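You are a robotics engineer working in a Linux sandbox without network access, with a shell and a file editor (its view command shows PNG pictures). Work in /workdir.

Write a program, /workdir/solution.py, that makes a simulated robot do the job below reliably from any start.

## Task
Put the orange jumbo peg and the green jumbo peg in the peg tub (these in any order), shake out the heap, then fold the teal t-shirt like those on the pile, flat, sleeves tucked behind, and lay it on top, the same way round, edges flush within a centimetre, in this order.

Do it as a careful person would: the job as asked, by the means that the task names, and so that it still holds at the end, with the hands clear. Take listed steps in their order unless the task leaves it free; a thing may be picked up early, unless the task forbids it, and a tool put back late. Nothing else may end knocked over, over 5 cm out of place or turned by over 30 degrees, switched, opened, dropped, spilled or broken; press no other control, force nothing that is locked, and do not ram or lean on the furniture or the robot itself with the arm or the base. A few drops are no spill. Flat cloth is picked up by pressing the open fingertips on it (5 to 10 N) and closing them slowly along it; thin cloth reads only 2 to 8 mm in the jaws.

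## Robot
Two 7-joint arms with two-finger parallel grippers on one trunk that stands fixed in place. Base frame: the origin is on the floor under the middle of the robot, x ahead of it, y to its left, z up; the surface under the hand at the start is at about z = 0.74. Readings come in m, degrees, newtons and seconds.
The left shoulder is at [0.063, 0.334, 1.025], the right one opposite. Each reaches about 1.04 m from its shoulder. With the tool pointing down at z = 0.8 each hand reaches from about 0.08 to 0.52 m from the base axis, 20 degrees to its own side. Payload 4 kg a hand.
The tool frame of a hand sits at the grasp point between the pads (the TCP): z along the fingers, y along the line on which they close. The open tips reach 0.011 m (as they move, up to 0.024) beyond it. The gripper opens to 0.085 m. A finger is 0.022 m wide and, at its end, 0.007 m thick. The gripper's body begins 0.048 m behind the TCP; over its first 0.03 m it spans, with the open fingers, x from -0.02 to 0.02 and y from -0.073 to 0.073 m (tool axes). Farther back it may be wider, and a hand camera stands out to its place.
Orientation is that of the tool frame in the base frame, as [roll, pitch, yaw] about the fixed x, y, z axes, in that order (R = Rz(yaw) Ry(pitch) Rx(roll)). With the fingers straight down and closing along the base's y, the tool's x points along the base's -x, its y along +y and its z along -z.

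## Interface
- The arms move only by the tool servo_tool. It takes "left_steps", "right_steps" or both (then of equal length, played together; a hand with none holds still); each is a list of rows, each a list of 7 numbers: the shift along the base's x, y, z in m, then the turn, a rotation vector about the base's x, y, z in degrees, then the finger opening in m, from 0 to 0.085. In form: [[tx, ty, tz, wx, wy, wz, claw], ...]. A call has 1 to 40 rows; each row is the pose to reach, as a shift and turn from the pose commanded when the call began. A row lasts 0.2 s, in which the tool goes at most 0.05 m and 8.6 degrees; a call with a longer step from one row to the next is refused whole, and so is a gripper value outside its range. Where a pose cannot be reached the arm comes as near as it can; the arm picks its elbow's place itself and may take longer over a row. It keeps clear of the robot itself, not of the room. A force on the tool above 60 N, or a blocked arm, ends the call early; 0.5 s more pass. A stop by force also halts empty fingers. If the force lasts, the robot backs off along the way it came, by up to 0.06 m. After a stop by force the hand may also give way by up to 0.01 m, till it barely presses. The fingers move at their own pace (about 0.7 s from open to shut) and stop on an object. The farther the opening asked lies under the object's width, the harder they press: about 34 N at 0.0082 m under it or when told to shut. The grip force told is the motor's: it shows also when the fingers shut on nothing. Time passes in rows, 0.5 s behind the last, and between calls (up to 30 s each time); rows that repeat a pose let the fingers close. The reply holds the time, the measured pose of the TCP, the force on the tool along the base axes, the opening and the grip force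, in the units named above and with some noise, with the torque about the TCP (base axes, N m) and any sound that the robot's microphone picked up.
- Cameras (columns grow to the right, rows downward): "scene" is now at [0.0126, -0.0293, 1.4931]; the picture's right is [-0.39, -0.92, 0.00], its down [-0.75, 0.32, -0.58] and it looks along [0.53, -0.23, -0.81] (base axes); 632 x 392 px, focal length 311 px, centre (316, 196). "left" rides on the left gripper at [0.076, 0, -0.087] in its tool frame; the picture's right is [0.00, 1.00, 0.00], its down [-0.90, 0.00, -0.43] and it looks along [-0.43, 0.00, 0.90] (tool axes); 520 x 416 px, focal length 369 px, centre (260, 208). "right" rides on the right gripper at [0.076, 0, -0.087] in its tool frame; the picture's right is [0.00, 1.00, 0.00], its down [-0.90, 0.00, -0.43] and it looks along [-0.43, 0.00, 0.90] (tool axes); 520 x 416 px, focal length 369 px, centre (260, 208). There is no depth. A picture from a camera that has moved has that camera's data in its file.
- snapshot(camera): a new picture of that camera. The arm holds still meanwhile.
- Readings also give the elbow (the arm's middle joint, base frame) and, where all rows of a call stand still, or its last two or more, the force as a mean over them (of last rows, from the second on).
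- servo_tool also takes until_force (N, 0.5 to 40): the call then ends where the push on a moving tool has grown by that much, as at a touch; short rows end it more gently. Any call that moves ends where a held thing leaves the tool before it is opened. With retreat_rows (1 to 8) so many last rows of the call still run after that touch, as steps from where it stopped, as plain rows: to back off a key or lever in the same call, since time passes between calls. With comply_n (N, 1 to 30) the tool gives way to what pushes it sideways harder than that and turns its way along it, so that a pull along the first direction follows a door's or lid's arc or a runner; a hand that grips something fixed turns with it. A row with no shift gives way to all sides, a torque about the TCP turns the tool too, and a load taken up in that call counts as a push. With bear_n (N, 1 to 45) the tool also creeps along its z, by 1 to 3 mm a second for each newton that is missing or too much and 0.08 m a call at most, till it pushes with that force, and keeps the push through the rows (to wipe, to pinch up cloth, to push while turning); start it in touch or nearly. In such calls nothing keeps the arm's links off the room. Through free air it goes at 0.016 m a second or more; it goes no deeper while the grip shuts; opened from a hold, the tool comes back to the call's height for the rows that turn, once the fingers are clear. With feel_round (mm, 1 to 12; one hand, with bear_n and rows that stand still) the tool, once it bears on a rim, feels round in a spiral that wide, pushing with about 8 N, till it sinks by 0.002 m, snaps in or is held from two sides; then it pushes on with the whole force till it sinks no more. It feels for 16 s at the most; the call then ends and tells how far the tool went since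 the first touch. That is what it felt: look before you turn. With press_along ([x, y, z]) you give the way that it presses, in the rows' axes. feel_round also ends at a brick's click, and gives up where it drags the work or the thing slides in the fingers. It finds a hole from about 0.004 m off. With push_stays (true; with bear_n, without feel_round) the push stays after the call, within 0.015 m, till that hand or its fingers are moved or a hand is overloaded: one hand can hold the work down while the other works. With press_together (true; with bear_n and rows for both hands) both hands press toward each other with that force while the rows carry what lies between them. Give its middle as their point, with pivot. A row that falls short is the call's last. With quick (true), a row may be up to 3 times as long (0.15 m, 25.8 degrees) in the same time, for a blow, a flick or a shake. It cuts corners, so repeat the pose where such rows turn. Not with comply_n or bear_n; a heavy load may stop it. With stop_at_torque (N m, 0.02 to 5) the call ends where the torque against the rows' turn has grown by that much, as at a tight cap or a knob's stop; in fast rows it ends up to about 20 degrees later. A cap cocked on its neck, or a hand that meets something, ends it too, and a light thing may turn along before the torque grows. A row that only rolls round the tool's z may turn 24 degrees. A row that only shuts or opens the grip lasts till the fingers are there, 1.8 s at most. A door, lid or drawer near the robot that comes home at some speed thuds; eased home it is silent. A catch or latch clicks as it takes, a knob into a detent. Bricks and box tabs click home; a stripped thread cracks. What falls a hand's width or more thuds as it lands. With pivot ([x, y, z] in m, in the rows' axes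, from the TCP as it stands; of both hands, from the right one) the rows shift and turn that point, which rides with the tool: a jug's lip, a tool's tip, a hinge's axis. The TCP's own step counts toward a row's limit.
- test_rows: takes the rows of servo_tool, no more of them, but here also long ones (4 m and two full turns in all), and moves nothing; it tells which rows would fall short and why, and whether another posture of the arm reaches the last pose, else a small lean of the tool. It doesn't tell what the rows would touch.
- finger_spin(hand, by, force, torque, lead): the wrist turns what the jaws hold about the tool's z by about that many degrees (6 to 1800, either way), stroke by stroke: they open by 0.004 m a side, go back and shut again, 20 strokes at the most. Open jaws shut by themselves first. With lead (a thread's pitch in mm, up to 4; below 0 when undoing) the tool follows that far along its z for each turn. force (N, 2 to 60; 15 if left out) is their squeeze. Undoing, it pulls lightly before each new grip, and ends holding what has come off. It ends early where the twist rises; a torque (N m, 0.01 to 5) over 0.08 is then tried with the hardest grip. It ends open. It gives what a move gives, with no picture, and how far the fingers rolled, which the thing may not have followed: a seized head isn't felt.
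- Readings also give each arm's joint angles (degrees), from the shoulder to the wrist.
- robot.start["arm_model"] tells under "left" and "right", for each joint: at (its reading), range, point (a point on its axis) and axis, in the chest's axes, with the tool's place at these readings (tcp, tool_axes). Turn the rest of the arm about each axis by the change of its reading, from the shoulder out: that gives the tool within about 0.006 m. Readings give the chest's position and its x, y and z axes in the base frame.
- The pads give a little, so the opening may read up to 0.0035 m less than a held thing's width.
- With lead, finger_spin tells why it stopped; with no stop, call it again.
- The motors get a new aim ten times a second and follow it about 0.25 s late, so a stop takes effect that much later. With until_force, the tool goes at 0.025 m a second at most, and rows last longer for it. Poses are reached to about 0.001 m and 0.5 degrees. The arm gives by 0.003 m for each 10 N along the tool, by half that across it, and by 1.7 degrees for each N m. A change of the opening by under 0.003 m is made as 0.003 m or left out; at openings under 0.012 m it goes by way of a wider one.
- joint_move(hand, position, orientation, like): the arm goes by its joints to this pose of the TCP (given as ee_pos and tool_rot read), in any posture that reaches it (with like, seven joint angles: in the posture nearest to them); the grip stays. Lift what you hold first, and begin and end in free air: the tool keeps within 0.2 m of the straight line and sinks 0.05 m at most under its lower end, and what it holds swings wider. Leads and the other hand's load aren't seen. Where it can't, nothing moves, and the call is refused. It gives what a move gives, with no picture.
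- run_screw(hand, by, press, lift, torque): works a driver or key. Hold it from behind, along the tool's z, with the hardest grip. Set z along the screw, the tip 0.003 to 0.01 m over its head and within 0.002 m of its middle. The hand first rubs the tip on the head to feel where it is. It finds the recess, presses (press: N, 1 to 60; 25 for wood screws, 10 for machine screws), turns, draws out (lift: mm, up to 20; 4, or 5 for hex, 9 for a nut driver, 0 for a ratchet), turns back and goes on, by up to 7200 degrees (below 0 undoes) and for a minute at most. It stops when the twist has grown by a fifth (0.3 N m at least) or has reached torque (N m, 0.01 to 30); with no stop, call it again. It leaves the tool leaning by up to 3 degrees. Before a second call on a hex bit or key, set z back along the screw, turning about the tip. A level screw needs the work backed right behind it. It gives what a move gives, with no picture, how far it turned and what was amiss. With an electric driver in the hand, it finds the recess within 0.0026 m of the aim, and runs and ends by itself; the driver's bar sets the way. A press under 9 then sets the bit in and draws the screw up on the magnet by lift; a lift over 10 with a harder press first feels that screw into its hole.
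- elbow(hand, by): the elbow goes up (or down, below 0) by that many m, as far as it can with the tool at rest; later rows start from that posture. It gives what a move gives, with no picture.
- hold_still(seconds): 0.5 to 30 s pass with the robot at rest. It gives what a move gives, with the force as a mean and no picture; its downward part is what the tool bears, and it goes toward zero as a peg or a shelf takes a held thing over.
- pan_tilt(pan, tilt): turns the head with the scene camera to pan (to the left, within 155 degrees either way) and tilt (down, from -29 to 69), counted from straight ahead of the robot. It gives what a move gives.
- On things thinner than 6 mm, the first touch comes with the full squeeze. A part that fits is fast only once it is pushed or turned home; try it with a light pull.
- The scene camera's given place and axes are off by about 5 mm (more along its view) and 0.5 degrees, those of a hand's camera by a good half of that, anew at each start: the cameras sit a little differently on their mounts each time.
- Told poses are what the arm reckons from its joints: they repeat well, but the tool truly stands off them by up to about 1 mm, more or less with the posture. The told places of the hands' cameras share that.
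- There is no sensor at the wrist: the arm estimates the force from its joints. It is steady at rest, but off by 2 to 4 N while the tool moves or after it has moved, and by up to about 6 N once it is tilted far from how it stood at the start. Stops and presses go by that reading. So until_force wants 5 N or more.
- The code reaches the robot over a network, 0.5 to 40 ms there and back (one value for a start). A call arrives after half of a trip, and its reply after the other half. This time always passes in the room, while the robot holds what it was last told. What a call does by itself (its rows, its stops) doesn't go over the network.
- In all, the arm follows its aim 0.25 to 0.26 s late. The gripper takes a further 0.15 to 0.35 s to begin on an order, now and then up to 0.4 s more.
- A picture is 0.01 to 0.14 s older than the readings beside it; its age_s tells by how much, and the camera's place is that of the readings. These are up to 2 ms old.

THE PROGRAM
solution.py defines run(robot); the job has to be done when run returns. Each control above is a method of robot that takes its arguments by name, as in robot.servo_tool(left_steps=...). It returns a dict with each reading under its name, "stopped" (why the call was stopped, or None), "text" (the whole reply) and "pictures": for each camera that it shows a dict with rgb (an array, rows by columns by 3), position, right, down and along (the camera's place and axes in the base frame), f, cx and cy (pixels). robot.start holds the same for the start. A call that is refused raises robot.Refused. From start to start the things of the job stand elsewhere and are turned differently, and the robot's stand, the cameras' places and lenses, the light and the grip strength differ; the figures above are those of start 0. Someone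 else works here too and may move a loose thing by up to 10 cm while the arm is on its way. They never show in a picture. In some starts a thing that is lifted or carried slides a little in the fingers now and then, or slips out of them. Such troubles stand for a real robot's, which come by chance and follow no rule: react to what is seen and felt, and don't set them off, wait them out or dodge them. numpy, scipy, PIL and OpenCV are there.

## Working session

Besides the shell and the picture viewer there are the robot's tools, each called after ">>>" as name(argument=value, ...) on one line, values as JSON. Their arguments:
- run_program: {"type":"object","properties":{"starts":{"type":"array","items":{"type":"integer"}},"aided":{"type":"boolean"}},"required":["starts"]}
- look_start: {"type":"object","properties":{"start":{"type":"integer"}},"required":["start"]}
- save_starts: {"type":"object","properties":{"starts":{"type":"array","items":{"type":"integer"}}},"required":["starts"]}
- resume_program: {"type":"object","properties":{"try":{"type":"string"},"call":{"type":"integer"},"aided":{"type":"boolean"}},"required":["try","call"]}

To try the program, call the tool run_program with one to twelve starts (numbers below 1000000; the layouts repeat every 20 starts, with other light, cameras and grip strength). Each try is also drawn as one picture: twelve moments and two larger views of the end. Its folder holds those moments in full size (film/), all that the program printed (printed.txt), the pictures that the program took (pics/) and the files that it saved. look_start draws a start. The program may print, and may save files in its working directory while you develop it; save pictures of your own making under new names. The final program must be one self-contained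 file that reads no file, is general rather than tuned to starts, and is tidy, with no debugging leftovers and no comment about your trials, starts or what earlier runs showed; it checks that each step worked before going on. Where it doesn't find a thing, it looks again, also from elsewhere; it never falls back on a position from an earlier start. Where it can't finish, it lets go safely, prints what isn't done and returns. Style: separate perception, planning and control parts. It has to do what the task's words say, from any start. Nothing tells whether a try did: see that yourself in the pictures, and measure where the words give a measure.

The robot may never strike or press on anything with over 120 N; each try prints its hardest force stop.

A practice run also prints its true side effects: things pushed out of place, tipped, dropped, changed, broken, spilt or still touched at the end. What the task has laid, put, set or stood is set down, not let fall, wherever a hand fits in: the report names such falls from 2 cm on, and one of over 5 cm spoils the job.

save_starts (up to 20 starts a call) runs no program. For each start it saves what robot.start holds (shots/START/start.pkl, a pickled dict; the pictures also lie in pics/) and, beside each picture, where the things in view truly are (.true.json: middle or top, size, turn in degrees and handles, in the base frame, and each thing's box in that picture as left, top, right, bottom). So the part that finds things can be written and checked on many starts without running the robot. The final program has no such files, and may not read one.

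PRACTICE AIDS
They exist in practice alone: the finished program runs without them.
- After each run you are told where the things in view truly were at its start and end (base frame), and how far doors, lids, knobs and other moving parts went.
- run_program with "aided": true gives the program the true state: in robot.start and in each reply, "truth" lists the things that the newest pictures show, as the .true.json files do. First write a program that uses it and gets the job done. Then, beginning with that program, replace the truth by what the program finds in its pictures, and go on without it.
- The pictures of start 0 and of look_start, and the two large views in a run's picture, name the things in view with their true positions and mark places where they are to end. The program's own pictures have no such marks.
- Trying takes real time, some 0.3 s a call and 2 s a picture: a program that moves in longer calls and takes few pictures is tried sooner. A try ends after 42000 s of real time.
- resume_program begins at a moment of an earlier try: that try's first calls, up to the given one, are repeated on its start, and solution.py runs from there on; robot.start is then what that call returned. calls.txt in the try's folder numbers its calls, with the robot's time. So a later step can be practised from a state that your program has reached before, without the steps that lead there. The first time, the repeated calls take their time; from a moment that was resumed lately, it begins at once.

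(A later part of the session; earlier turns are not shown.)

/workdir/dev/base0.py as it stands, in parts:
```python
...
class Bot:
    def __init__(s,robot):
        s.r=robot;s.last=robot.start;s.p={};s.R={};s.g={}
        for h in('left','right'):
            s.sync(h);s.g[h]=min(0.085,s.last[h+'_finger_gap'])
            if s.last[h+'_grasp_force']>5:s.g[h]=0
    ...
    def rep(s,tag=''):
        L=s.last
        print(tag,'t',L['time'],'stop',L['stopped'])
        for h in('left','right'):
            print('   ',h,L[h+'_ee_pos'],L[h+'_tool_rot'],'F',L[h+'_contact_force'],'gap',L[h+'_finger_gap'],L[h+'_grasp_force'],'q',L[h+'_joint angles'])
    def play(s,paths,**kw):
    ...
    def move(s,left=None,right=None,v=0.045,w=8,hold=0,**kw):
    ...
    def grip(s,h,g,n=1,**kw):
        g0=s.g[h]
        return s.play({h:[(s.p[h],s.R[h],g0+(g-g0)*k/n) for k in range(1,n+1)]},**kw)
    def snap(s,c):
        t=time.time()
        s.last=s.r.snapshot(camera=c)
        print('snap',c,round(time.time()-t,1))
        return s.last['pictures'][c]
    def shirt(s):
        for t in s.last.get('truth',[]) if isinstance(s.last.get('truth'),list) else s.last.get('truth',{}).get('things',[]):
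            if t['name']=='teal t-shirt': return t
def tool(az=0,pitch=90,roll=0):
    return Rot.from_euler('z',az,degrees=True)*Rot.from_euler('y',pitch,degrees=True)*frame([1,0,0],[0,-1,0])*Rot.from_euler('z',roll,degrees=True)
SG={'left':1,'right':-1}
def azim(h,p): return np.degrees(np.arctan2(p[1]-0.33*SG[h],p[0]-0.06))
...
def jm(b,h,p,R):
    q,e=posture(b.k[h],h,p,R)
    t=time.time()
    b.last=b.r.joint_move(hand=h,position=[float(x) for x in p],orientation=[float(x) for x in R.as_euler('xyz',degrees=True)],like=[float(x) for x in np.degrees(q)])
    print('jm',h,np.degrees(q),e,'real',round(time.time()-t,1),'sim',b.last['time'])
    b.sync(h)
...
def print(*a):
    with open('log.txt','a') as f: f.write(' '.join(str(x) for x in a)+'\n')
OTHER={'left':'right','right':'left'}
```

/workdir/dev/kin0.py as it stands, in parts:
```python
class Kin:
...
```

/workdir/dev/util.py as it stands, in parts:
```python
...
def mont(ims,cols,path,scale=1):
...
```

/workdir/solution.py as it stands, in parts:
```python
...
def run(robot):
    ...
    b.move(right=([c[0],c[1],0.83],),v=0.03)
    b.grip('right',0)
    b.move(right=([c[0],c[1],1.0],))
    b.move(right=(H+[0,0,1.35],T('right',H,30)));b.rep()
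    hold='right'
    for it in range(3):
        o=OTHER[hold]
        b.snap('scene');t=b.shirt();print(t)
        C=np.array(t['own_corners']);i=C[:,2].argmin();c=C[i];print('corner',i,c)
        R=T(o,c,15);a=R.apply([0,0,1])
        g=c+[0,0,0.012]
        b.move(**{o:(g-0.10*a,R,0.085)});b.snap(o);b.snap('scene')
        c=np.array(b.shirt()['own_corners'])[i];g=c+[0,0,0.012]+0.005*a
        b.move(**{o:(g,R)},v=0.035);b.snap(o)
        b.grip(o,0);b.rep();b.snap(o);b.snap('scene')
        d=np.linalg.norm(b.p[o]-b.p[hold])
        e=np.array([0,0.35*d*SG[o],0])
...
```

```bash
cd /workdir/dev; sed -i "s/s.last=s.r.snapshot(camera=c)/s.shot=s.r.snapshot(camera=c)/; s/return s.last\['pictures'\]\[c\]/return s.shot['pictures'][c]/; s/s.r=robot;s.last=robot.start;/s.r=robot;s.last=s.shot=robot.start;/; s/for t in s.last.get('truth',\[\]) if.*/for t in s.shot.get('truth',[]):/" base0.py
cat > show.py <<'E'
import sys
from util import *
# usage: show.py cols scale run:pattern ...
cols=int(sys.argv[1]);sc=float(sys.argv[2]);ims=[]
for a in sys.argv[3:]:
    r,pat=a.split(':')
    for d in sorted(glob.glob(f'/workdir/runs/{r}')):
        rng=None
        if '@' in pat: p,rng=pat.split('@')
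        else: p=pat
        fs=sorted(glob.glob(f'{d}/{p}.*g' if '/' in p else f'{d}/pics/{p}.png'))
        if rng: fs=eval(f'fs[{rng}]'.replace(';',':')); fs=fs if isinstance(fs,list) else [fs]
        for f in fs:
            im=np.array(Image.open(f).convert('RGB'))
            cv2.putText(im,d.split('start')[-1]+' '+os.path.basename(f)[:-4],(4,20),0,.7,(255,255,0),2)
            ims.append(im)
mont(ims,cols,'/workdir/view/a.png',sc)
E
python3 show.py 4 0.62 '004_start8:*@4;' '004_start18:*@4;'
```

```text
(no output)
```

View /workdir/view/a.png

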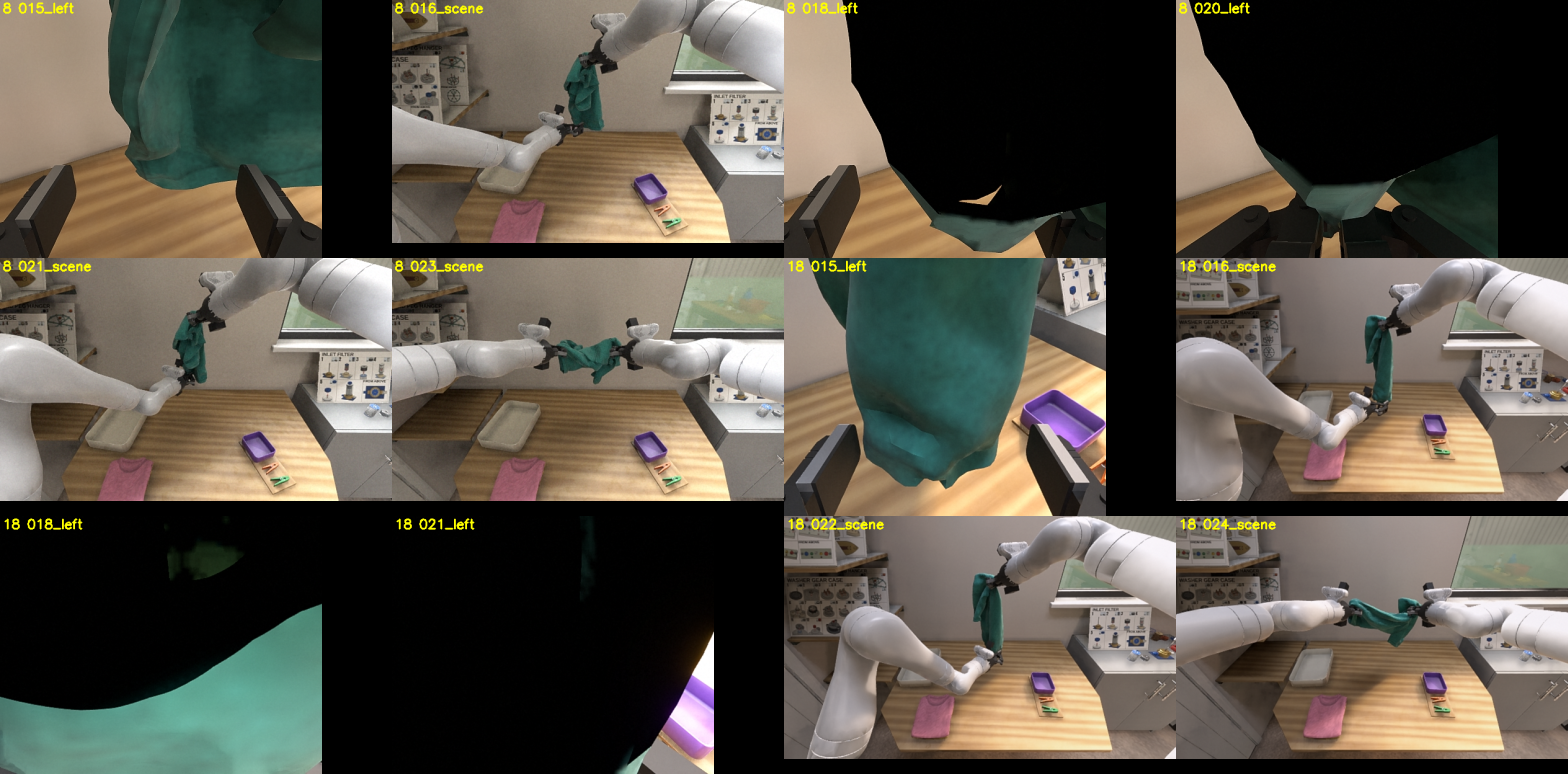

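```bash
cd /workdir; cat dev/base0.py dev/kin0.py > solution.py; cat >> solution.py <<'E'
def T(h,p,pitch,roll=0): return tool(azim(h,p),pitch,roll)
def shake(b,hs,n=2,a=0.14):
    P={h:[] for h in hs}
    for h in hs:
        p,R,g=b.p[h],b.R[h],b.g[h]
        for k in range(n): P[h]+=[(p-[0,0,a],R,g),(p,R,g)]
        P[h]+=[(p,R,g)]*2
    b.play(P,quick=True)
def run(robot):
  try: run2(robot)
  except Exception:
    import traceback;print(traceback.format_exc())
def run2(robot):
    b=Bot(robot);b.k={h:Kin(robot.start,h) for h in SG}
    c=np.array(b.shirt()['centre'])
    H=np.array([0.62,c[1],0])
    def wait(h,z):
        d=H[:2]-[0.06,0.33*SG[h]];d/=np.linalg.norm(d)
        p=np.r_[H[:2]-0.13*d+[0,0.05*SG[h]],z];return p
    p=wait('left',1.1)+[0,0.1,0]
    jm(b,'left',p,T('left',p,20))
    jm(b,'right',[0.40,-0.35,1.1],tool(20,90))
    b.last=robot.pan_tilt(pan=0,tilt=35)
    az=azim('right',c)
    b.move(right=([c[0],c[1],0.90],tool(az)))
    b.move(right=([c[0],c[1],0.83],),v=0.03)
    b.grip('right',0)
    b.move(right=([c[0],c[1],1.0],))
    b.move(right=(H+[0,0,1.35],T('right',H,30)));b.rep()
    hold='right'
    for it in range(3):
        o=OTHER[hold]
        b.snap('scene');print(b.shirt())
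        shake(b,[hold])
        b.snap('scene');t=b.shirt();print(t)
        C=np.array(t['own_corners']);i=C[:,2].argmin();c=C[i];print('corner',i,c)
        R=T(o,c,15);a=R.apply([0,0,1])
        g=c+[0,0,0.012]
        b.move(**{o:(g-0.10*a,R,0.085)});b.snap(o);b.snap('scene')
        c=np.array(b.shirt()['own_corners'])[i];g=c+[0,0,0.012]+0.005*a
        b.move(**{o:(g,R)},v=0.035)
        b.grip(o,0);b.rep()
        d=np.linalg.norm(b.p[o]-b.p[hold])
        e=np.array([0,0.40*d*SG[o],0])
        b.move(**{o:(H+e+[0,0,1.25],T(o,H+e,20)),hold:(H-e+[0,0,1.25],T(hold,H-e,20))});b.snap('scene');b.rep()
        if it==2:break
        b.grip(hold,0.085)
        p=wait(hold,1.1)+[0,0.1*SG[hold],0]
        b.move(**{hold:(p,T(hold,p,20)),o:(H+[0,0,1.48],T(o,H,20))},hold=3);b.rep()
        hold=o
    for k in range(1,4):
        e=np.array([0,(0.42+0.03*k)*d*SG[o],0])
        b.move(**{o:(H+e+[0,0,1.25],),hold:(H-e+[0,0,1.25],)},hold=2);b.snap('scene');b.rep();print(b.shirt())
E
```

```text
(no output)
```

>>> run_program(starts=[8,9,4,18,14,19], aided=true)

```text
start 8: the program ran to its end; ended at 89 s after 48 calls; force stops 1, the hardest at 71 N; side effects: child tee is still touched; picture: runs/005_start8/film.png
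truly, at the start (base frame, m): jumbo peg middle [0.47, -0.33, 0.756], turned -65.0 degrees; peg tub top [0.565, -0.295, 0.752], turned -70.0 degrees; jumbo peg middle [0.415, -0.35, 0.756], turned -76.0 degrees; teal t-shirt middle [0.523, 0.0, 0.775], its own corners (two of the hem, then the upper outer ends) [[0.567, -0.007, 0.741], [0.517, -0.027, 0.742], [0.407, -0.009, 0.741], [0.563, 0.058, 0.741]], the middle of its top edge [0.494, 0.001, 0.796], 18% lying open; peg tub middle [0.565, -0.295, 0.77], turned -70.0 degrees; small wooden board middle [0.509, -0.315, 0.744], turned -70.0 degrees; folded pink t-shirt middle [0.397, 0.281, 0.771], turned -89.0 degrees
truly, at the end (base frame, m): jumbo peg middle [0.47, -0.33, 0.756], turned -65.0 degrees; peg tub top [0.565, -0.295, 0.752], turned -70.0 degrees; jumbo peg middle [0.415, -0.35, 0.756], turned -76.0 degrees; teal t-shirt middle [0.64, 0.127, 0.987], its own corners (two of the hem, then the upper outer ends) [[0.687, 0.218, 0.984], [0.623, 0.146, 1.24], [0.604, 0.137, 0.923], [0.696, 0.135, 0.763]], the middle of its top edge [0.605, 0.13, 0.823], 12% lying open

start 9: the program ran to its end; ended at 83 s after 48 calls; force stops 0; side effects: child tee is still touched; picture: runs/005_start9/film.png
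truly, at the start (base frame, m): jumbo peg middle [0.469, -0.33, 0.756], turned -87.0 degrees; peg tub top [0.571, -0.334, 0.752], turned -92.0 degrees; jumbo peg middle [0.411, -0.328, 0.756], turned -98.0 degrees; teal t-shirt middle [0.519, -0.003, 0.772], its own corners (two of the hem, then the upper outer ends) [[0.515, 0.076, 0.741], [0.524, 0.004, 0.741], [0.421, -0.052, 0.741], [0.596, 0.052, 0.741]], the middle of its top edge [0.497, -0.087, 0.745], 21% lying open; peg tub middle [0.571, -0.334, 0.77], turned -92.0 degrees; small wooden board middle [0.511, -0.332, 0.744], turned -92.0 degrees; folded pink t-shirt middle [0.402, 0.247, 0.771], turned -89.0 degrees; folded yellow t-shirt middle [0.41, 0.249, 0.75], turned -90.0 degrees
truly, at the end (base frame, m): jumbo peg middle [0.469, -0.33, 0.756], turned -87.0 degrees; peg tub top [0.571, -0.334, 0.752], turned -92.0 degrees; jumbo peg middle [0.411, -0.328, 0.756], turned -98.0 degrees; teal t-shirt middle [0.643, -0.014, 1.166], its own corners (two of the hem, then the upper outer ends) [[0.619, -0.23, 1.241], [0.626, -0.055, 1.048], [0.644, 0.216, 1.238], [0.662, -0.14, 0.986]], the middle of its top edge [0.657, 0.111, 1.069], 19% lying open

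start 4: the program ran to its end; ended at 86 s after 48 calls; force stops 0; side effects: child tee is still touched; picture: runs/005_start4/film.png
truly, at the start (base frame, m): jumbo peg middle [0.54, -0.23, 0.756], turned -79.0 degrees; peg tub top [0.641, -0.22, 0.752], turned -84.0 degrees; jumbo peg middle [0.482, -0.236, 0.756], turned -90.0 degrees; teal t-shirt middle [0.551, 0.053, 0.772], its own corners (two of the hem, then the upper outer ends) [[0.555, -0.026, 0.741], [0.546, 0.046, 0.741], [0.649, 0.103, 0.741], [0.474, -0.002, 0.741]], the middle of its top edge [0.573, 0.137, 0.745], 20% lying open; small wooden board middle [0.581, -0.226, 0.744], turned -84.0 degrees; peg tub middle [0.641, -0.22, 0.77], turned -84.0 degrees; folded pink t-shirt middle [0.447, 0.332, 0.771], turned -89.0 degrees; folded yellow t-shirt middle [0.455, 0.334, 0.75], turned -91.0 degrees
truly, at the end (base frame, m): jumbo peg middle [0.54, -0.23, 0.756], turned -79.0 degrees; peg tub top [0.641, -0.22, 0.752], turned -84.0 degrees; jumbo peg middle [0.482, -0.236, 0.756], turned -90.0 degrees; teal t-shirt middle [0.619, 0.033, 1.183], its own corners (two of the hem, then the upper outer ends) [[0.642, -0.122, 1.242], [0.633, -0.074, 1.136], [0.654, 0.231, 1.243], [0.589, -0.048, 0.972]], the middle of its top edge [0.656, 0.17, 1.101], 21% lying open

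start 18: the program ran to its end; ended at 91 s after 48 calls; force stops 0; side effects: child tee is still touched; picture: runs/005_start18/film.png
truly, at the start (base frame, m): jumbo peg middle [0.53, -0.357, 0.756], turned -87.0 degrees; peg tub top [0.632, -0.361, 0.752], turned -92.0 degrees; jumbo peg middle [0.472, -0.354, 0.756], turned -98.0 degrees; teal t-shirt middle [0.547, -0.05, 0.775], its own corners (two of the hem, then the upper outer ends) [[0.503, -0.043, 0.741], [0.553, -0.023, 0.742], [0.663, -0.04, 0.741], [0.507, -0.108, 0.741]], the middle of its top edge [0.577, -0.05, 0.796], 18% lying open; small wooden board middle [0.572, -0.359, 0.744], turned -92.0 degrees; peg tub middle [0.632, -0.361, 0.77], turned -92.0 degrees; folded pink t-shirt middle [0.447, 0.232, 0.771], turned -89.0 degrees; folded yellow t-shirt middle [0.455, 0.234, 0.75], turned -91.0 degrees
truly, at the end (base frame, m): jumbo peg middle [0.53, -0.357, 0.756], turned -87.0 degrees; peg tub top [0.632, -0.361, 0.752], turned -92.0 degrees; jumbo peg middle [0.472, -0.354, 0.756], turned -98.0 degrees; teal t-shirt middle [0.609, -0.093, 1.213], its own corners (two of the hem, then the upper outer ends) [[0.627, 0.114, 1.237], [0.615, -0.03, 1.054], [0.647, -0.212, 1.245], [0.542, -0.15, 1.109]], the middle of its top edge [0.629, -0.213, 1.262], 26% lying open

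start 14: the program ran to its end; ended at 86 s after 48 calls; force stops 0; side effects: child tee is still touched; picture: runs/005_start14/film.png
truly, at the start (base frame, m): jumbo peg middle [0.618, -0.53, 0.756], turned -77.0 degrees; peg tub top [0.718, -0.515, 0.752], turned -82.0 degrees; jumbo peg middle [0.56, -0.539, 0.756], turned -88.0 degrees; teal t-shirt middle [0.673, -0.15, 0.775], its own corners (two of the hem, then the upper outer ends) [[0.717, -0.157, 0.741], [0.667, -0.177, 0.742], [0.557, -0.159, 0.741], [0.713, -0.092, 0.741]], the middle of its top edge [0.644, -0.149, 0.796], 18% lying open; folded pink t-shirt middle [0.547, 0.131, 0.771], turned -89.0 degrees; small wooden board middle [0.659, -0.524, 0.744], turned -82.0 degrees; folded yellow t-shirt middle [0.555, 0.133, 0.75], turned -91.0 degrees; peg tub middle [0.718, -0.515, 0.77], turned -82.0 degrees
truly, at the end (base frame, m): jumbo peg middle [0.618, -0.53, 0.756], turned -77.0 degrees; peg tub top [0.718, -0.515, 0.752], turned -82.0 degrees; jumbo peg middle [0.56, -0.539, 0.756], turned -88.0 degrees; teal t-shirt middle [0.615, -0.212, 1.215], its own corners (two of the hem, then the upper outer ends) [[0.629, -0.025, 1.241], [0.609, -0.136, 1.031], [0.605, -0.262, 1.124], [0.661, -0.326, 1.165]], the middle of its top edge [0.599, -0.301, 1.172], 22% lying open

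start 19: the program ran to its end; ended at 87 s after 48 calls; force stops 0; side effects: child tee is still touched; picture: runs/005_start19/film.png
truly, at the start (base frame, m): jumbo peg middle [0.431, -0.474, 0.756], turned -95.0 degrees; peg tub top [0.531, -0.491, 0.752], turned -100.0 degrees; jumbo peg middle [0.373, -0.464, 0.756], turned -106.0 degrees; teal t-shirt middle [0.451, -0.097, 0.772], its own corners (two of the hem, then the upper outer ends) [[0.455, -0.176, 0.741], [0.446, -0.104, 0.741], [0.549, -0.048, 0.741], [0.374, -0.152, 0.741]], the middle of its top edge [0.473, -0.013, 0.745], 20% lying open; folded pink t-shirt middle [0.357, 0.179, 0.771], turned -88.0 degrees; peg tub middle [0.531, -0.491, 0.77], turned -100.0 degrees; folded yellow t-shirt middle [0.367, 0.182, 0.75], turned -89.0 degrees; small wooden board middle [0.472, -0.481, 0.744], turned -100.0 degrees
truly, at the end (base frame, m): jumbo peg middle [0.431, -0.474, 0.756], turned -95.0 degrees; peg tub top [0.531, -0.491, 0.752], turned -100.0 degrees; jumbo peg middle [0.373, -0.464, 0.756], turned -106.0 degrees; teal t-shirt middle [0.644, -0.089, 1.159], its own corners (two of the hem, then the upper outer ends) [[0.657, -0.342, 1.235], [0.687, -0.126, 1.063], [0.643, 0.133, 1.231], [0.642, -0.199, 0.967]], the middle of its top edge [0.645, 0.041, 1.067], 20% lying open
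```

```bash
cd /workdir; stat -c '%n %y' runs/005*/log.txt; grep -v '^snap' runs/005_start8/log.txt | sed 's/.*top_z/top_z/' | cut -c1-220; cd dev; python3 show.py 6 0.45 '005*:*scene@[1,2,5,6,9,10]'  2>/dev/null; python3 - <<'E'
from util import *
ims=[]
for d in sorted(glob.glob('../runs/005*')):
    fs=sorted(glob.glob(d+'/pics/*scene.png'))
    for k in [2,5,6,9,10,-1]:
        if k<len(fs):
            im=np.array(Image.open(fs[k]));ims.append(im[:,110:520])
mont(ims,6,'../view/a.png',0.6)
E
```

```text
runs/005_start14/log.txt 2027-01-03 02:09:05.736488977 +0000
runs/005_start18/log.txt 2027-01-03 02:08:48.639404078 +0000
runs/005_start19/log.txt 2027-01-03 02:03:27.390151723 +0000
runs/005_start4/log.txt 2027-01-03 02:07:33.017837779 +0000
runs/005_start8/log.txt 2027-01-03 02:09:01.612695327 +0000
runs/005_start9/log.txt 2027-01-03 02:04:15.513729423 +0000
jm left [ 13.232  -4.558  -0.577 143.889   0.932 -29.334  -0.702] 4.276066305769261e-06 real 4.3 sim 7.9
jm right [-4.742  3.88  -1.25  92.539  0.086 83.577 23.473] 6.61327377264463e-05 real 5.3 sim 17.6
call 10 rows, real 1.6 sim 21.5
call 3 rows, real 5.3 sim 22.7
call 1 rows, real 40.5 sim 26.9
call 4 rows, real 25.1 sim 29.0
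call 9 rows, real 28.8 sim 31.4
 t 31.4 stop None
    left [0.5079, 0.2158, 1.1002] [179.5, -70.0, -13.9] F [-2.1, -3.0, -1.8] gap 0.0852 0.0 q [13.0, -4.5, -0.6, 143.9, 1.8, -29.4, -1.5]
    right [0.6205, 0.0, 1.3493] [179.0, -60.1, 31.3] F [1.5, -2.1, 0.2] gap 0.0044 22.0 q [21.9, 10.7, -11.5, 67.5, 5.4, 42.0, -3.1]
top_z': 1.378, 'own_corners': [[0.727, 0.039, 1.062], [0.686, 0.064, 1.062], [0.616, 0.03, 1.172], [0.711, 0.092, 1.208]], 'lies_open': 0.12, 'neck': [0.619, 0.016, 1.305]}
call 6 rows, real 35.5 sim 34.2
top_z': 1.378, 'own_corners': [[0.709, 0.028, 1.05], [0.672, 0.057, 1.055], [0.619, 0.026, 1.17], [0.695, 0.085, 1.197]], 'lies_open': 0.11, 'neck': [0.618, 0.015, 1.305]}
corner 0 [0.709 0.028 1.05 ]
call 5 rows, real 27.7 sim 36.5
call 4 rows, real 22.8 sim 38.6
call 1 rows, real 38.6 sim 40.9
 t 40.9 stop None
    left [0.7135, 0.0247, 1.0593] [178.5, -75.2, -23.4] F [-1.9, -2.4, -2.0] gap 0.0032 35.2 q [21.0, 32.2, -5.5, 108.6, -2.6, -36.0, 4.3]
    right [0.6201, 0.0, 1.3491] [178.9, -60.1, 31.5] F [2.0, -2.2, -0.2] gap 0.0044 21.9 q [21.4, 10.7, -12.0, 67.7, 5.7, 41.8, -3.3]
call 6 rows, real 43.1 sim 42.6
 t 42.6 stop None
    left [0.6204, 0.1254, 1.2499] [179.6, -69.9, -19.8] F [-1.0, -3.0, -2.8] gap 0.0032 35.4 q [16.5, 0.7, -3.2, 105.9, -6.8, 3.6, 6.8]
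    right [0.6211, -0.1252, 1.2503] [179.4, -70.2, 20.6] F [2.1, -3.9, 1.6] gap 0.0044 22.1 q [12.6, 0.9, -7.5, 105.8, 3.5, 3.2, -3.2]
call 1 rows, real 30.5 sim 44.2
call 9 rows, real 35.7 sim 46.6
 t 46.6 stop None
    left [0.6194, 0.0002, 1.4799] [178.6, -70.2, -28.9] F [-1.2, -2.7, -2.5] gap 0.0032 35.0 q [29.5, 11.0, -1.5, 51.2, 0.9, 47.6, -1.1]
    right [0.5084, -0.2158, 1.0997] [179.2, -70.4, 14.9] F [1.6, -0.8, 2.3] gap 0.0852 0.1 q [7.1, -4.1, -6.5, 144.0, 1.2, -30.3, -1.0]
top_z': 1.507, 'own_corners': [[0.637, -0.009, 1.473], [0.593, 0.012, 1.48], [0.572, 0.034, 1.191], [0.592, -0.029, 1.166]], 'lies_open': 0.11, 'neck': [0.613, 0.048, 1.087]}
call 6 rows, real 59.8 sim 50.2
top_z': 1.504, 'own_corners': [[0.638, -0.01, 1.472], [0.593, 0.012, 1.48], [0.58, 0.001, 1.183], [0.596, -0.057, 1.166]], 'lies_open': 0.12, 'neck': [0.618, 0.007, 1.079]}
corner 3 [ 0.596 -0.057  1.166]
call 4 rows, real 22.0 sim 51.5
call 3 rows, real 30.1 sim 53.4
call 1 rows, real 101.3 sim 58.9
 t 58.9 stop None
    left [0.6197, 0.0003, 1.4795] [178.6, -70.2, -28.8] F [-1.2, -3.4, -2.8] gap 0.0032 34.2 q [28.3, 11.0, -3.1, 51.3, 1.7, 47.5, -1.5]
    right [0.5998, -0.0538, 1.1772] [179.0, -75.0, 27.8] F [1.4, -1.9, 1.8] gap 0.0071 14.8 q [15.1, 7.8, -13.5, 118.4, -6.2, -21.3, 7.3]
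call 6 rows, real 49.7 sim 60.9
 t 60.9 stop None
    left [0.6184, 0.1222, 1.25] [178.6, -69.8, -18.8] F [-1.2, -3.6, -1.6] gap 0.0032 34.7 q [19.8, 0.6, -0.4, 105.8, -1.9, 3.9, 1.4]
    right [0.6204, -0.124, 1.2506] [179.1, -70.3, 21.2] F [1.2, -2.1, 0.2] gap 0.0071 14.6 q [15.7, 0.8, -4.2, 106.0, -7.3, 3.0, 7.8]
call 1 rows, real 38.0 sim 62.6
call 9 rows, real 46.6 sim 65.0
 t 65.0 stop None
    left [0.5073, 0.2159, 1.1002] [178.9, -70.2, -13.0] F [-1.3, -2.9, -2.8] gap 0.0848 0.0 q [16.2, -4.6, 2.1, 144.2, 0.0, -29.8, -0.2]
    right [0.6204, -0.0001, 1.4798] [178.4, -70.2, 31.9] F [0.4, -1.9, -0.3] gap 0.0071 14.9 q [26.0, 11.4, -6.7, 50.8, 3.6, 47.7, -1.4]
top_z': 1.516, 'own_corners': [[0.569, 0.089, 1.217], [0.511, 0.015, 1.205], [0.635, 0.018, 1.458], [0.623, 0.001, 1.468]], 'lies_open': 0.12, 'neck': [0.616, -0.013, 1.39]}
call 6 rows, real 69.8 sim 68.5
top_z': 1.516, 'own_corners': [[0.572, 0.102, 1.218], [0.516, 0.029, 1.203], [0.635, 0.018, 1.459], [0.623, 0.001, 1.468]], 'lies_open': 0.13, 'neck': [0.616, -0.011, 1.389]}
corner 1 [0.516 0.029 1.203]
call 5 rows, real 41.0 sim 70.8
call 3 rows, real 31.1 sim 72.8
call 1 rows, real 36.6 sim 75.1
 t 75.1 stop None
    left [0.5172, 0.0306, 1.2141] [179.3, -75.1, -32.9] F [-1.8, -4.2, -1.6] gap 0.0024 24.0 q [25.5, -3.7, -6.5, 122.4, 6.4, -13.9, -6.4]
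    right [0.6203, -0.0005, 1.4799] [179.0, -70.0, 31.2] F [1.8, -1.9, -0.2] gap 0.0068 15.4 q [25.3, 11.5, -7.6, 50.5, 4.0, 48.1, -1.8]
call 6 rows, real 48.3 sim 77.8
SHORT left 0.011675454016298964 []
 t 77.8 stop None
    left [0.6248, 0.1253, 1.252] [179.8, -70.1, -19.3] F [3.8, 6.0, -1.7] gap 0.0024 23.7 q [22.3, 1.0, 2.3, 105.3, 8.3, 3.6, -8.6]
    right [0.6211, -0.1191, 1.2503] [179.2, -70.3, 21.5] F [1.2, -4.5, 0.7] gap 0.0068 15.0 q [15.1, 1.1, -5.4, 105.6, -0.9, 3.0, 1.3]
call 3 rows, real 53.4 sim 80.6
STOPPED stopped in row 3 (left hand): the force on the tool passed its limit at 71 N (the readings are from after the stop); the commanded pose is now the measured one
 t 80.6 stop stopped in row 3 (left hand): the force on the tool passed its limit at 71 N (the readings are from after the stop); the commanded pose is now the measured one
    left [0.4614, -0.0888, 1.2597] [179.2, -71.6, -44.4] F [-46.7, -35.1, 3.3] gap 0.0024 23.9 q [32.6, -1.3, -13.1, 107.8, 7.7, 2.0, -8.5]
    right [0.6192, -0.1419, 1.2511] [178.1, -70.4, 21.3] F [0.9, -6.5, 0.4] gap 0.0068 14.8 q [5.4, 0.8, -12.2, 106.3, -29.6, 3.2, 30.9]
top_z': 1.286, 'own_corners': [[0.511, -0.244, 1.051], [0.477, -0.073, 1.252], [0.635, -0.124, 1.231], [0.622, -0.138, 1.24]], 'lies_open': 0.19, 'neck': [0.659, -0.201, 1.179]}
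call 9 rows, real 48.7 sim 84.2
STOPPED stopped in row 7 (right hand): the held thing left the tool; the commanded pose is now the measured one
 t 84.2 stop stopped in row 7 (right hand): the held thing left the tool; the commanded pose is now the measured one
    left [0.8038, 0.4502, 1.2414] [-179.3, -69.8, -9.7] F [-1.4, -2.4, -4.0] gap 0.0024 24.0 q [-39.5, 28.4, -32.7, 75.0, -38.6, 19.5, 58.2]
    right [0.6247, -0.1326, 1.2459] [178.6, -69.9, 21.3] F [1.9, -2.7, 0.9] gap 0.0 28.2 q [10.1, 1.2, -8.6, 106.1, -20.5, 2.9, 21.5]
top_z': 1.257, 'own_corners': [[0.897, 0.365, 0.984], [0.806, 0.45, 1.231], [0.754, 0.377, 0.922], [0.856, 0.384, 0.757]], 'lies_open': 0.14, 'neck': [0.743, 0.333, 0.831]}
call 10 rows, real 36.7 sim 89.1
 t 89.1 stop None
    left [0.6196, 0.1466, 1.2509] [-179.4, -69.8, -9.6] F [-1.1, -2.3, -3.3] gap 0.0024 24.4 q [75.8, -1.0, 49.1, 106.9, 74.9, 17.4, -79.5]
    right [0.6201, -0.1465, 1.2499] [178.5, -69.9, 21.3] F [1.7, -1.4, 1.8] gap 0.0 27.8 q [5.2, 0.0, -11.1, 106.6, -41.7, 4.8, 43.3]
top_z': 1.267, 'own_corners': [[0.687, 0.218, 0.984], [0.623, 0.146, 1.24], [0.604, 0.137, 0.923], [0.696, 0.135, 0.763]], 'lies_open': 0.12, 'neck': [0.605, 0.13, 0.823]}
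```

View /workdir/view/a.png

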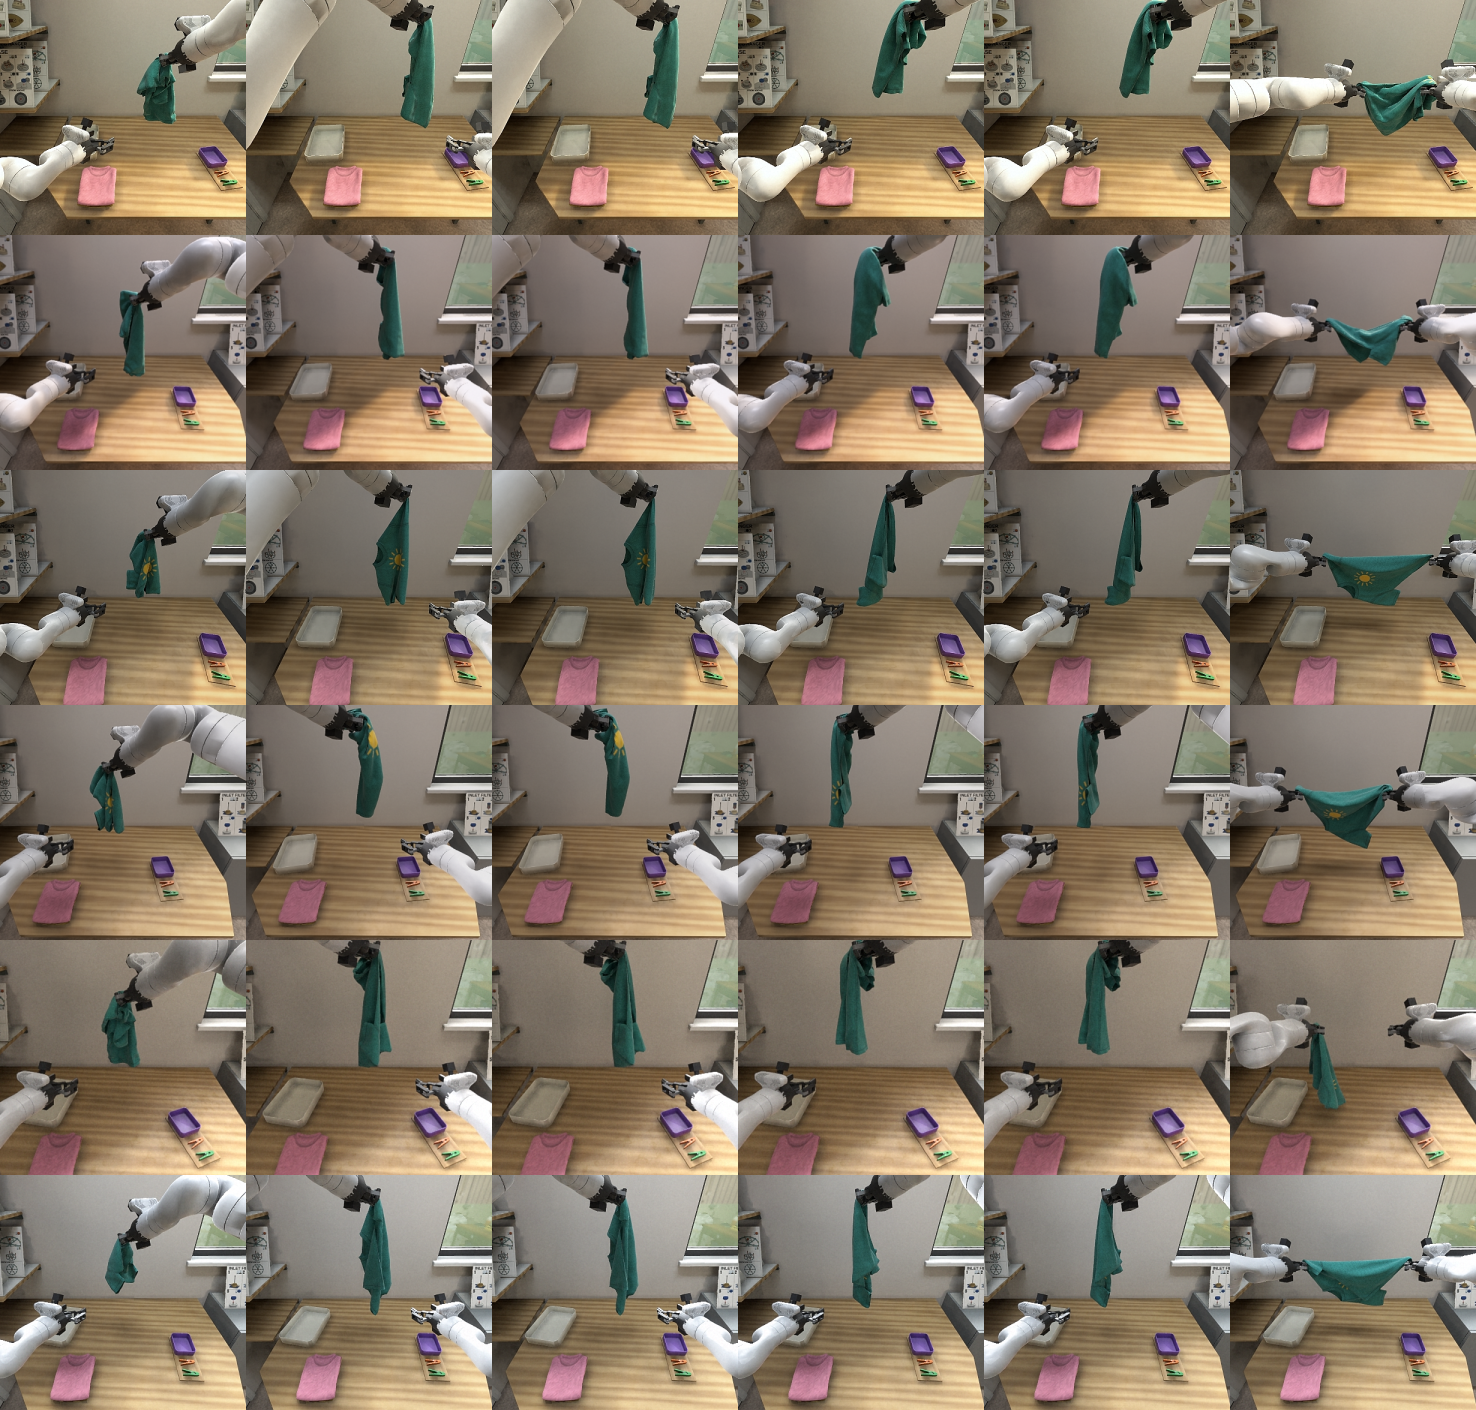

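```bash
cd /workdir; for s in 9 19 4 18 14; do echo == $s; grep -v '^snap\|^call' runs/005_start$s/log.txt | tail -12 | grep -v '^ t' | sed 's/.*top_z/top_z/' | cut -c1-150 | sed -n '1,2p;7,9p'; done; cd dev; python3 - <<'E'
from util import *
ims=[]
for s in [9,19,4,18,14,8]:
    fs=sorted(glob.glob(f'../runs/005_start{s}/pics/*scene.png'))
    im=np.array(Image.open(fs[-1 if s!=8 else -4]));ims.append(im[90:290,170:520])
mont(ims,3,'../view/a.png',1.5)
E
```

```text
== 9
    left [0.6206, 0.1981, 1.2479] [180.0, -69.8, -15.3] F [0.5, 1.3, -0.4] gap 0.0024 36.1 q [25.5, -2.6, 13.9, 109.2, -42.1, 4.8, 43.9]
    right [0.6199, -0.2025, 1.2498] [-179.9, -70.1, 14.8] F [2.1, 3.1, -2.8] gap 0.0024 35.8 q [-91.9, 3.8, -103.6, 107.6, -27.8, 3.8, 32.3]
    left [0.6196, 0.2223, 1.2504] [179.8, -70.1, -15.5] F [0.0, 0.1, 2.3] gap 0.0024 35.6 q [42.1, -4.5, 33.9, 110.3, -58.3, 7.2, 62.9]
    right [0.62, -0.2298, 1.2504] [-179.9, -70.1, 14.8] F [0.4, 1.4, -2.3] gap 0.0024 36.2 q [-92.0, 7.2, -102.3, 108.0, -26.0, 4.3, 34.0]
top_z': 1.282, 'own_corners': [[0.619, -0.23, 1.241], [0.626, -0.055, 1.048], [0.644, 0.216, 1.238], [0.662, -0.14, 0.986]], 'lies_open': 0.19, 'neck'
== 19
    left [0.6199, 0.1172, 1.2503] [179.6, -70.0, -22.4] F [2.6, -2.4, -1.5] gap 0.0044 30.7 q [-16.5, 2.4, -36.3, 104.7, -33.8, 4.2, 36.0]
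    right [0.6198, -0.3116, 1.2503] [-179.7, -69.9, 4.2] F [0.0, 0.6, -2.9] gap 0.0021 30.5 q [-69.4, -6.9, -59.8, 109.2, 102.4, -15.9, -103.8]
    left [0.6192, 0.1446, 1.2506] [179.6, -70.1, -22.5] F [0.6, -2.3, -2.1] gap 0.0044 30.7 q [-43.2, 2.2, -57.9, 105.4, -62.0, 8.0, 66.2]
    right [0.6196, -0.3392, 1.2501] [-179.7, -69.9, 4.2] F [0.2, 0.4, -1.2] gap 0.0021 30.5 q [-69.6, -5.6, -56.0, 109.0, 100.9, -19.1, -99.7]
top_z': 1.272, 'own_corners': [[0.657, -0.342, 1.235], [0.686, -0.126, 1.063], [0.643, 0.133, 1.231], [0.642, -0.199, 0.967]], 'lies_open': 0.2, 'neck
== 4
    left [0.6198, 0.2157, 1.2496] [180.0, -69.9, -13.2] F [-1.2, -2.0, 0.9] gap 0.0029 38.7 q [14.9, -2.9, 5.0, 109.4, -39.9, 4.7, 41.2]
    right [0.6191, -0.109, 1.2495] [179.5, -69.9, 23.5] F [-2.1, -0.7, -2.6] gap 0.0029 38.9 q [-8.4, 2.3, -29.3, 104.6, -25.2, 3.9, 27.1]
    left [0.62, 0.2368, 1.2498] [-179.8, -70.1, -13.5] F [-3.0, -2.0, 2.1] gap 0.0029 38.8 q [25.1, -3.9, 18.6, 110.3, -59.1, 6.9, 62.5]
    right [0.6198, -0.1314, 1.2497] [179.8, -70.1, 23.5] F [-1.3, 0.9, -0.8] gap 0.0029 38.8 q [-42.8, 3.7, -60.9, 105.0, -48.1, 5.2, 52.8]
top_z': 1.291, 'own_corners': [[0.642, -0.122, 1.242], [0.633, -0.074, 1.136], [0.654, 0.231, 1.243], [0.589, -0.048, 0.972]], 'lies_open': 0.21, 'nec
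== 18
    left [0.6196, 0.1006, 1.2511] [-179.3, -70.0, -24.0] F [1.4, 2.6, 0.1] gap 0.0032 30.7 q [-1.2, 2.5, -23.2, 104.0, -14.3, 3.8, 16.0]
    right [0.6204, -0.1993, 1.2504] [178.6, -70.2, 15.6] F [0.6, 0.0, 3.4] gap 0.0043 8.8 q [18.7, -2.5, 6.6, 109.2, -30.2, 3.5, 31.6]
    left [0.6199, 0.118, 1.251] [-179.6, -70.0, -24.2] F [2.2, -2.0, 0.5] gap 0.0032 30.8 q [-33.1, 3.7, -53.3, 104.2, -31.8, 4.5, 35.9]
    right [0.6203, -0.218, 1.2507] [178.7, -70.3, 15.7] F [3.1, -0.4, 2.6] gap 0.0043 9.3 q [34.0, -3.8, 24.5, 110.1, -50.8, 5.1, 54.2]
top_z': 1.293, 'own_corners': [[0.627, 0.114, 1.237], [0.615, -0.03, 1.054], [0.647, -0.212, 1.245], [0.542, -0.15, 1.109]], 'lies_open': 0.26, 'neck'
== 14
    left [0.6201, -0.0349, 1.2493] [-179.4, -70.2, -34.7] F [3.2, -0.5, -1.4] gap 0.0033 9.2 q [26.4, 10.5, -7.0, 95.2, -5.1, 4.3, 6.8]
    right [0.6201, -0.2648, 1.2506] [179.9, -69.9, 7.5] F [0.6, -0.1, -1.4] gap 0.0063 5.8 q [-15.6, -3.6, -19.6, 109.6, -43.0, 5.3, 43.0]
    left [0.6197, -0.0199, 1.2499] [-179.4, -70.2, -34.8] F [3.3, -0.8, -2.4] gap 0.0033 9.1 q [16.7, 9.9, -16.0, 96.2, -7.3, 4.2, 10.6]
    right [0.6203, -0.2799, 1.2505] [179.8, -69.9, 7.5] F [1.0, -0.7, 0.1] gap 0.0063 5.8 q [-8.8, -3.8, -10.4, 110.0, -55.4, 6.9, 56.6]
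top_z': 1.297, 'own_corners': [[0.629, -0.025, 1.241], [0.609, -0.136, 1.031], [0.605, -0.262, 1.124], [0.661, -0.326, 1.165]], 'lies_open': 0.22, 'ne
```

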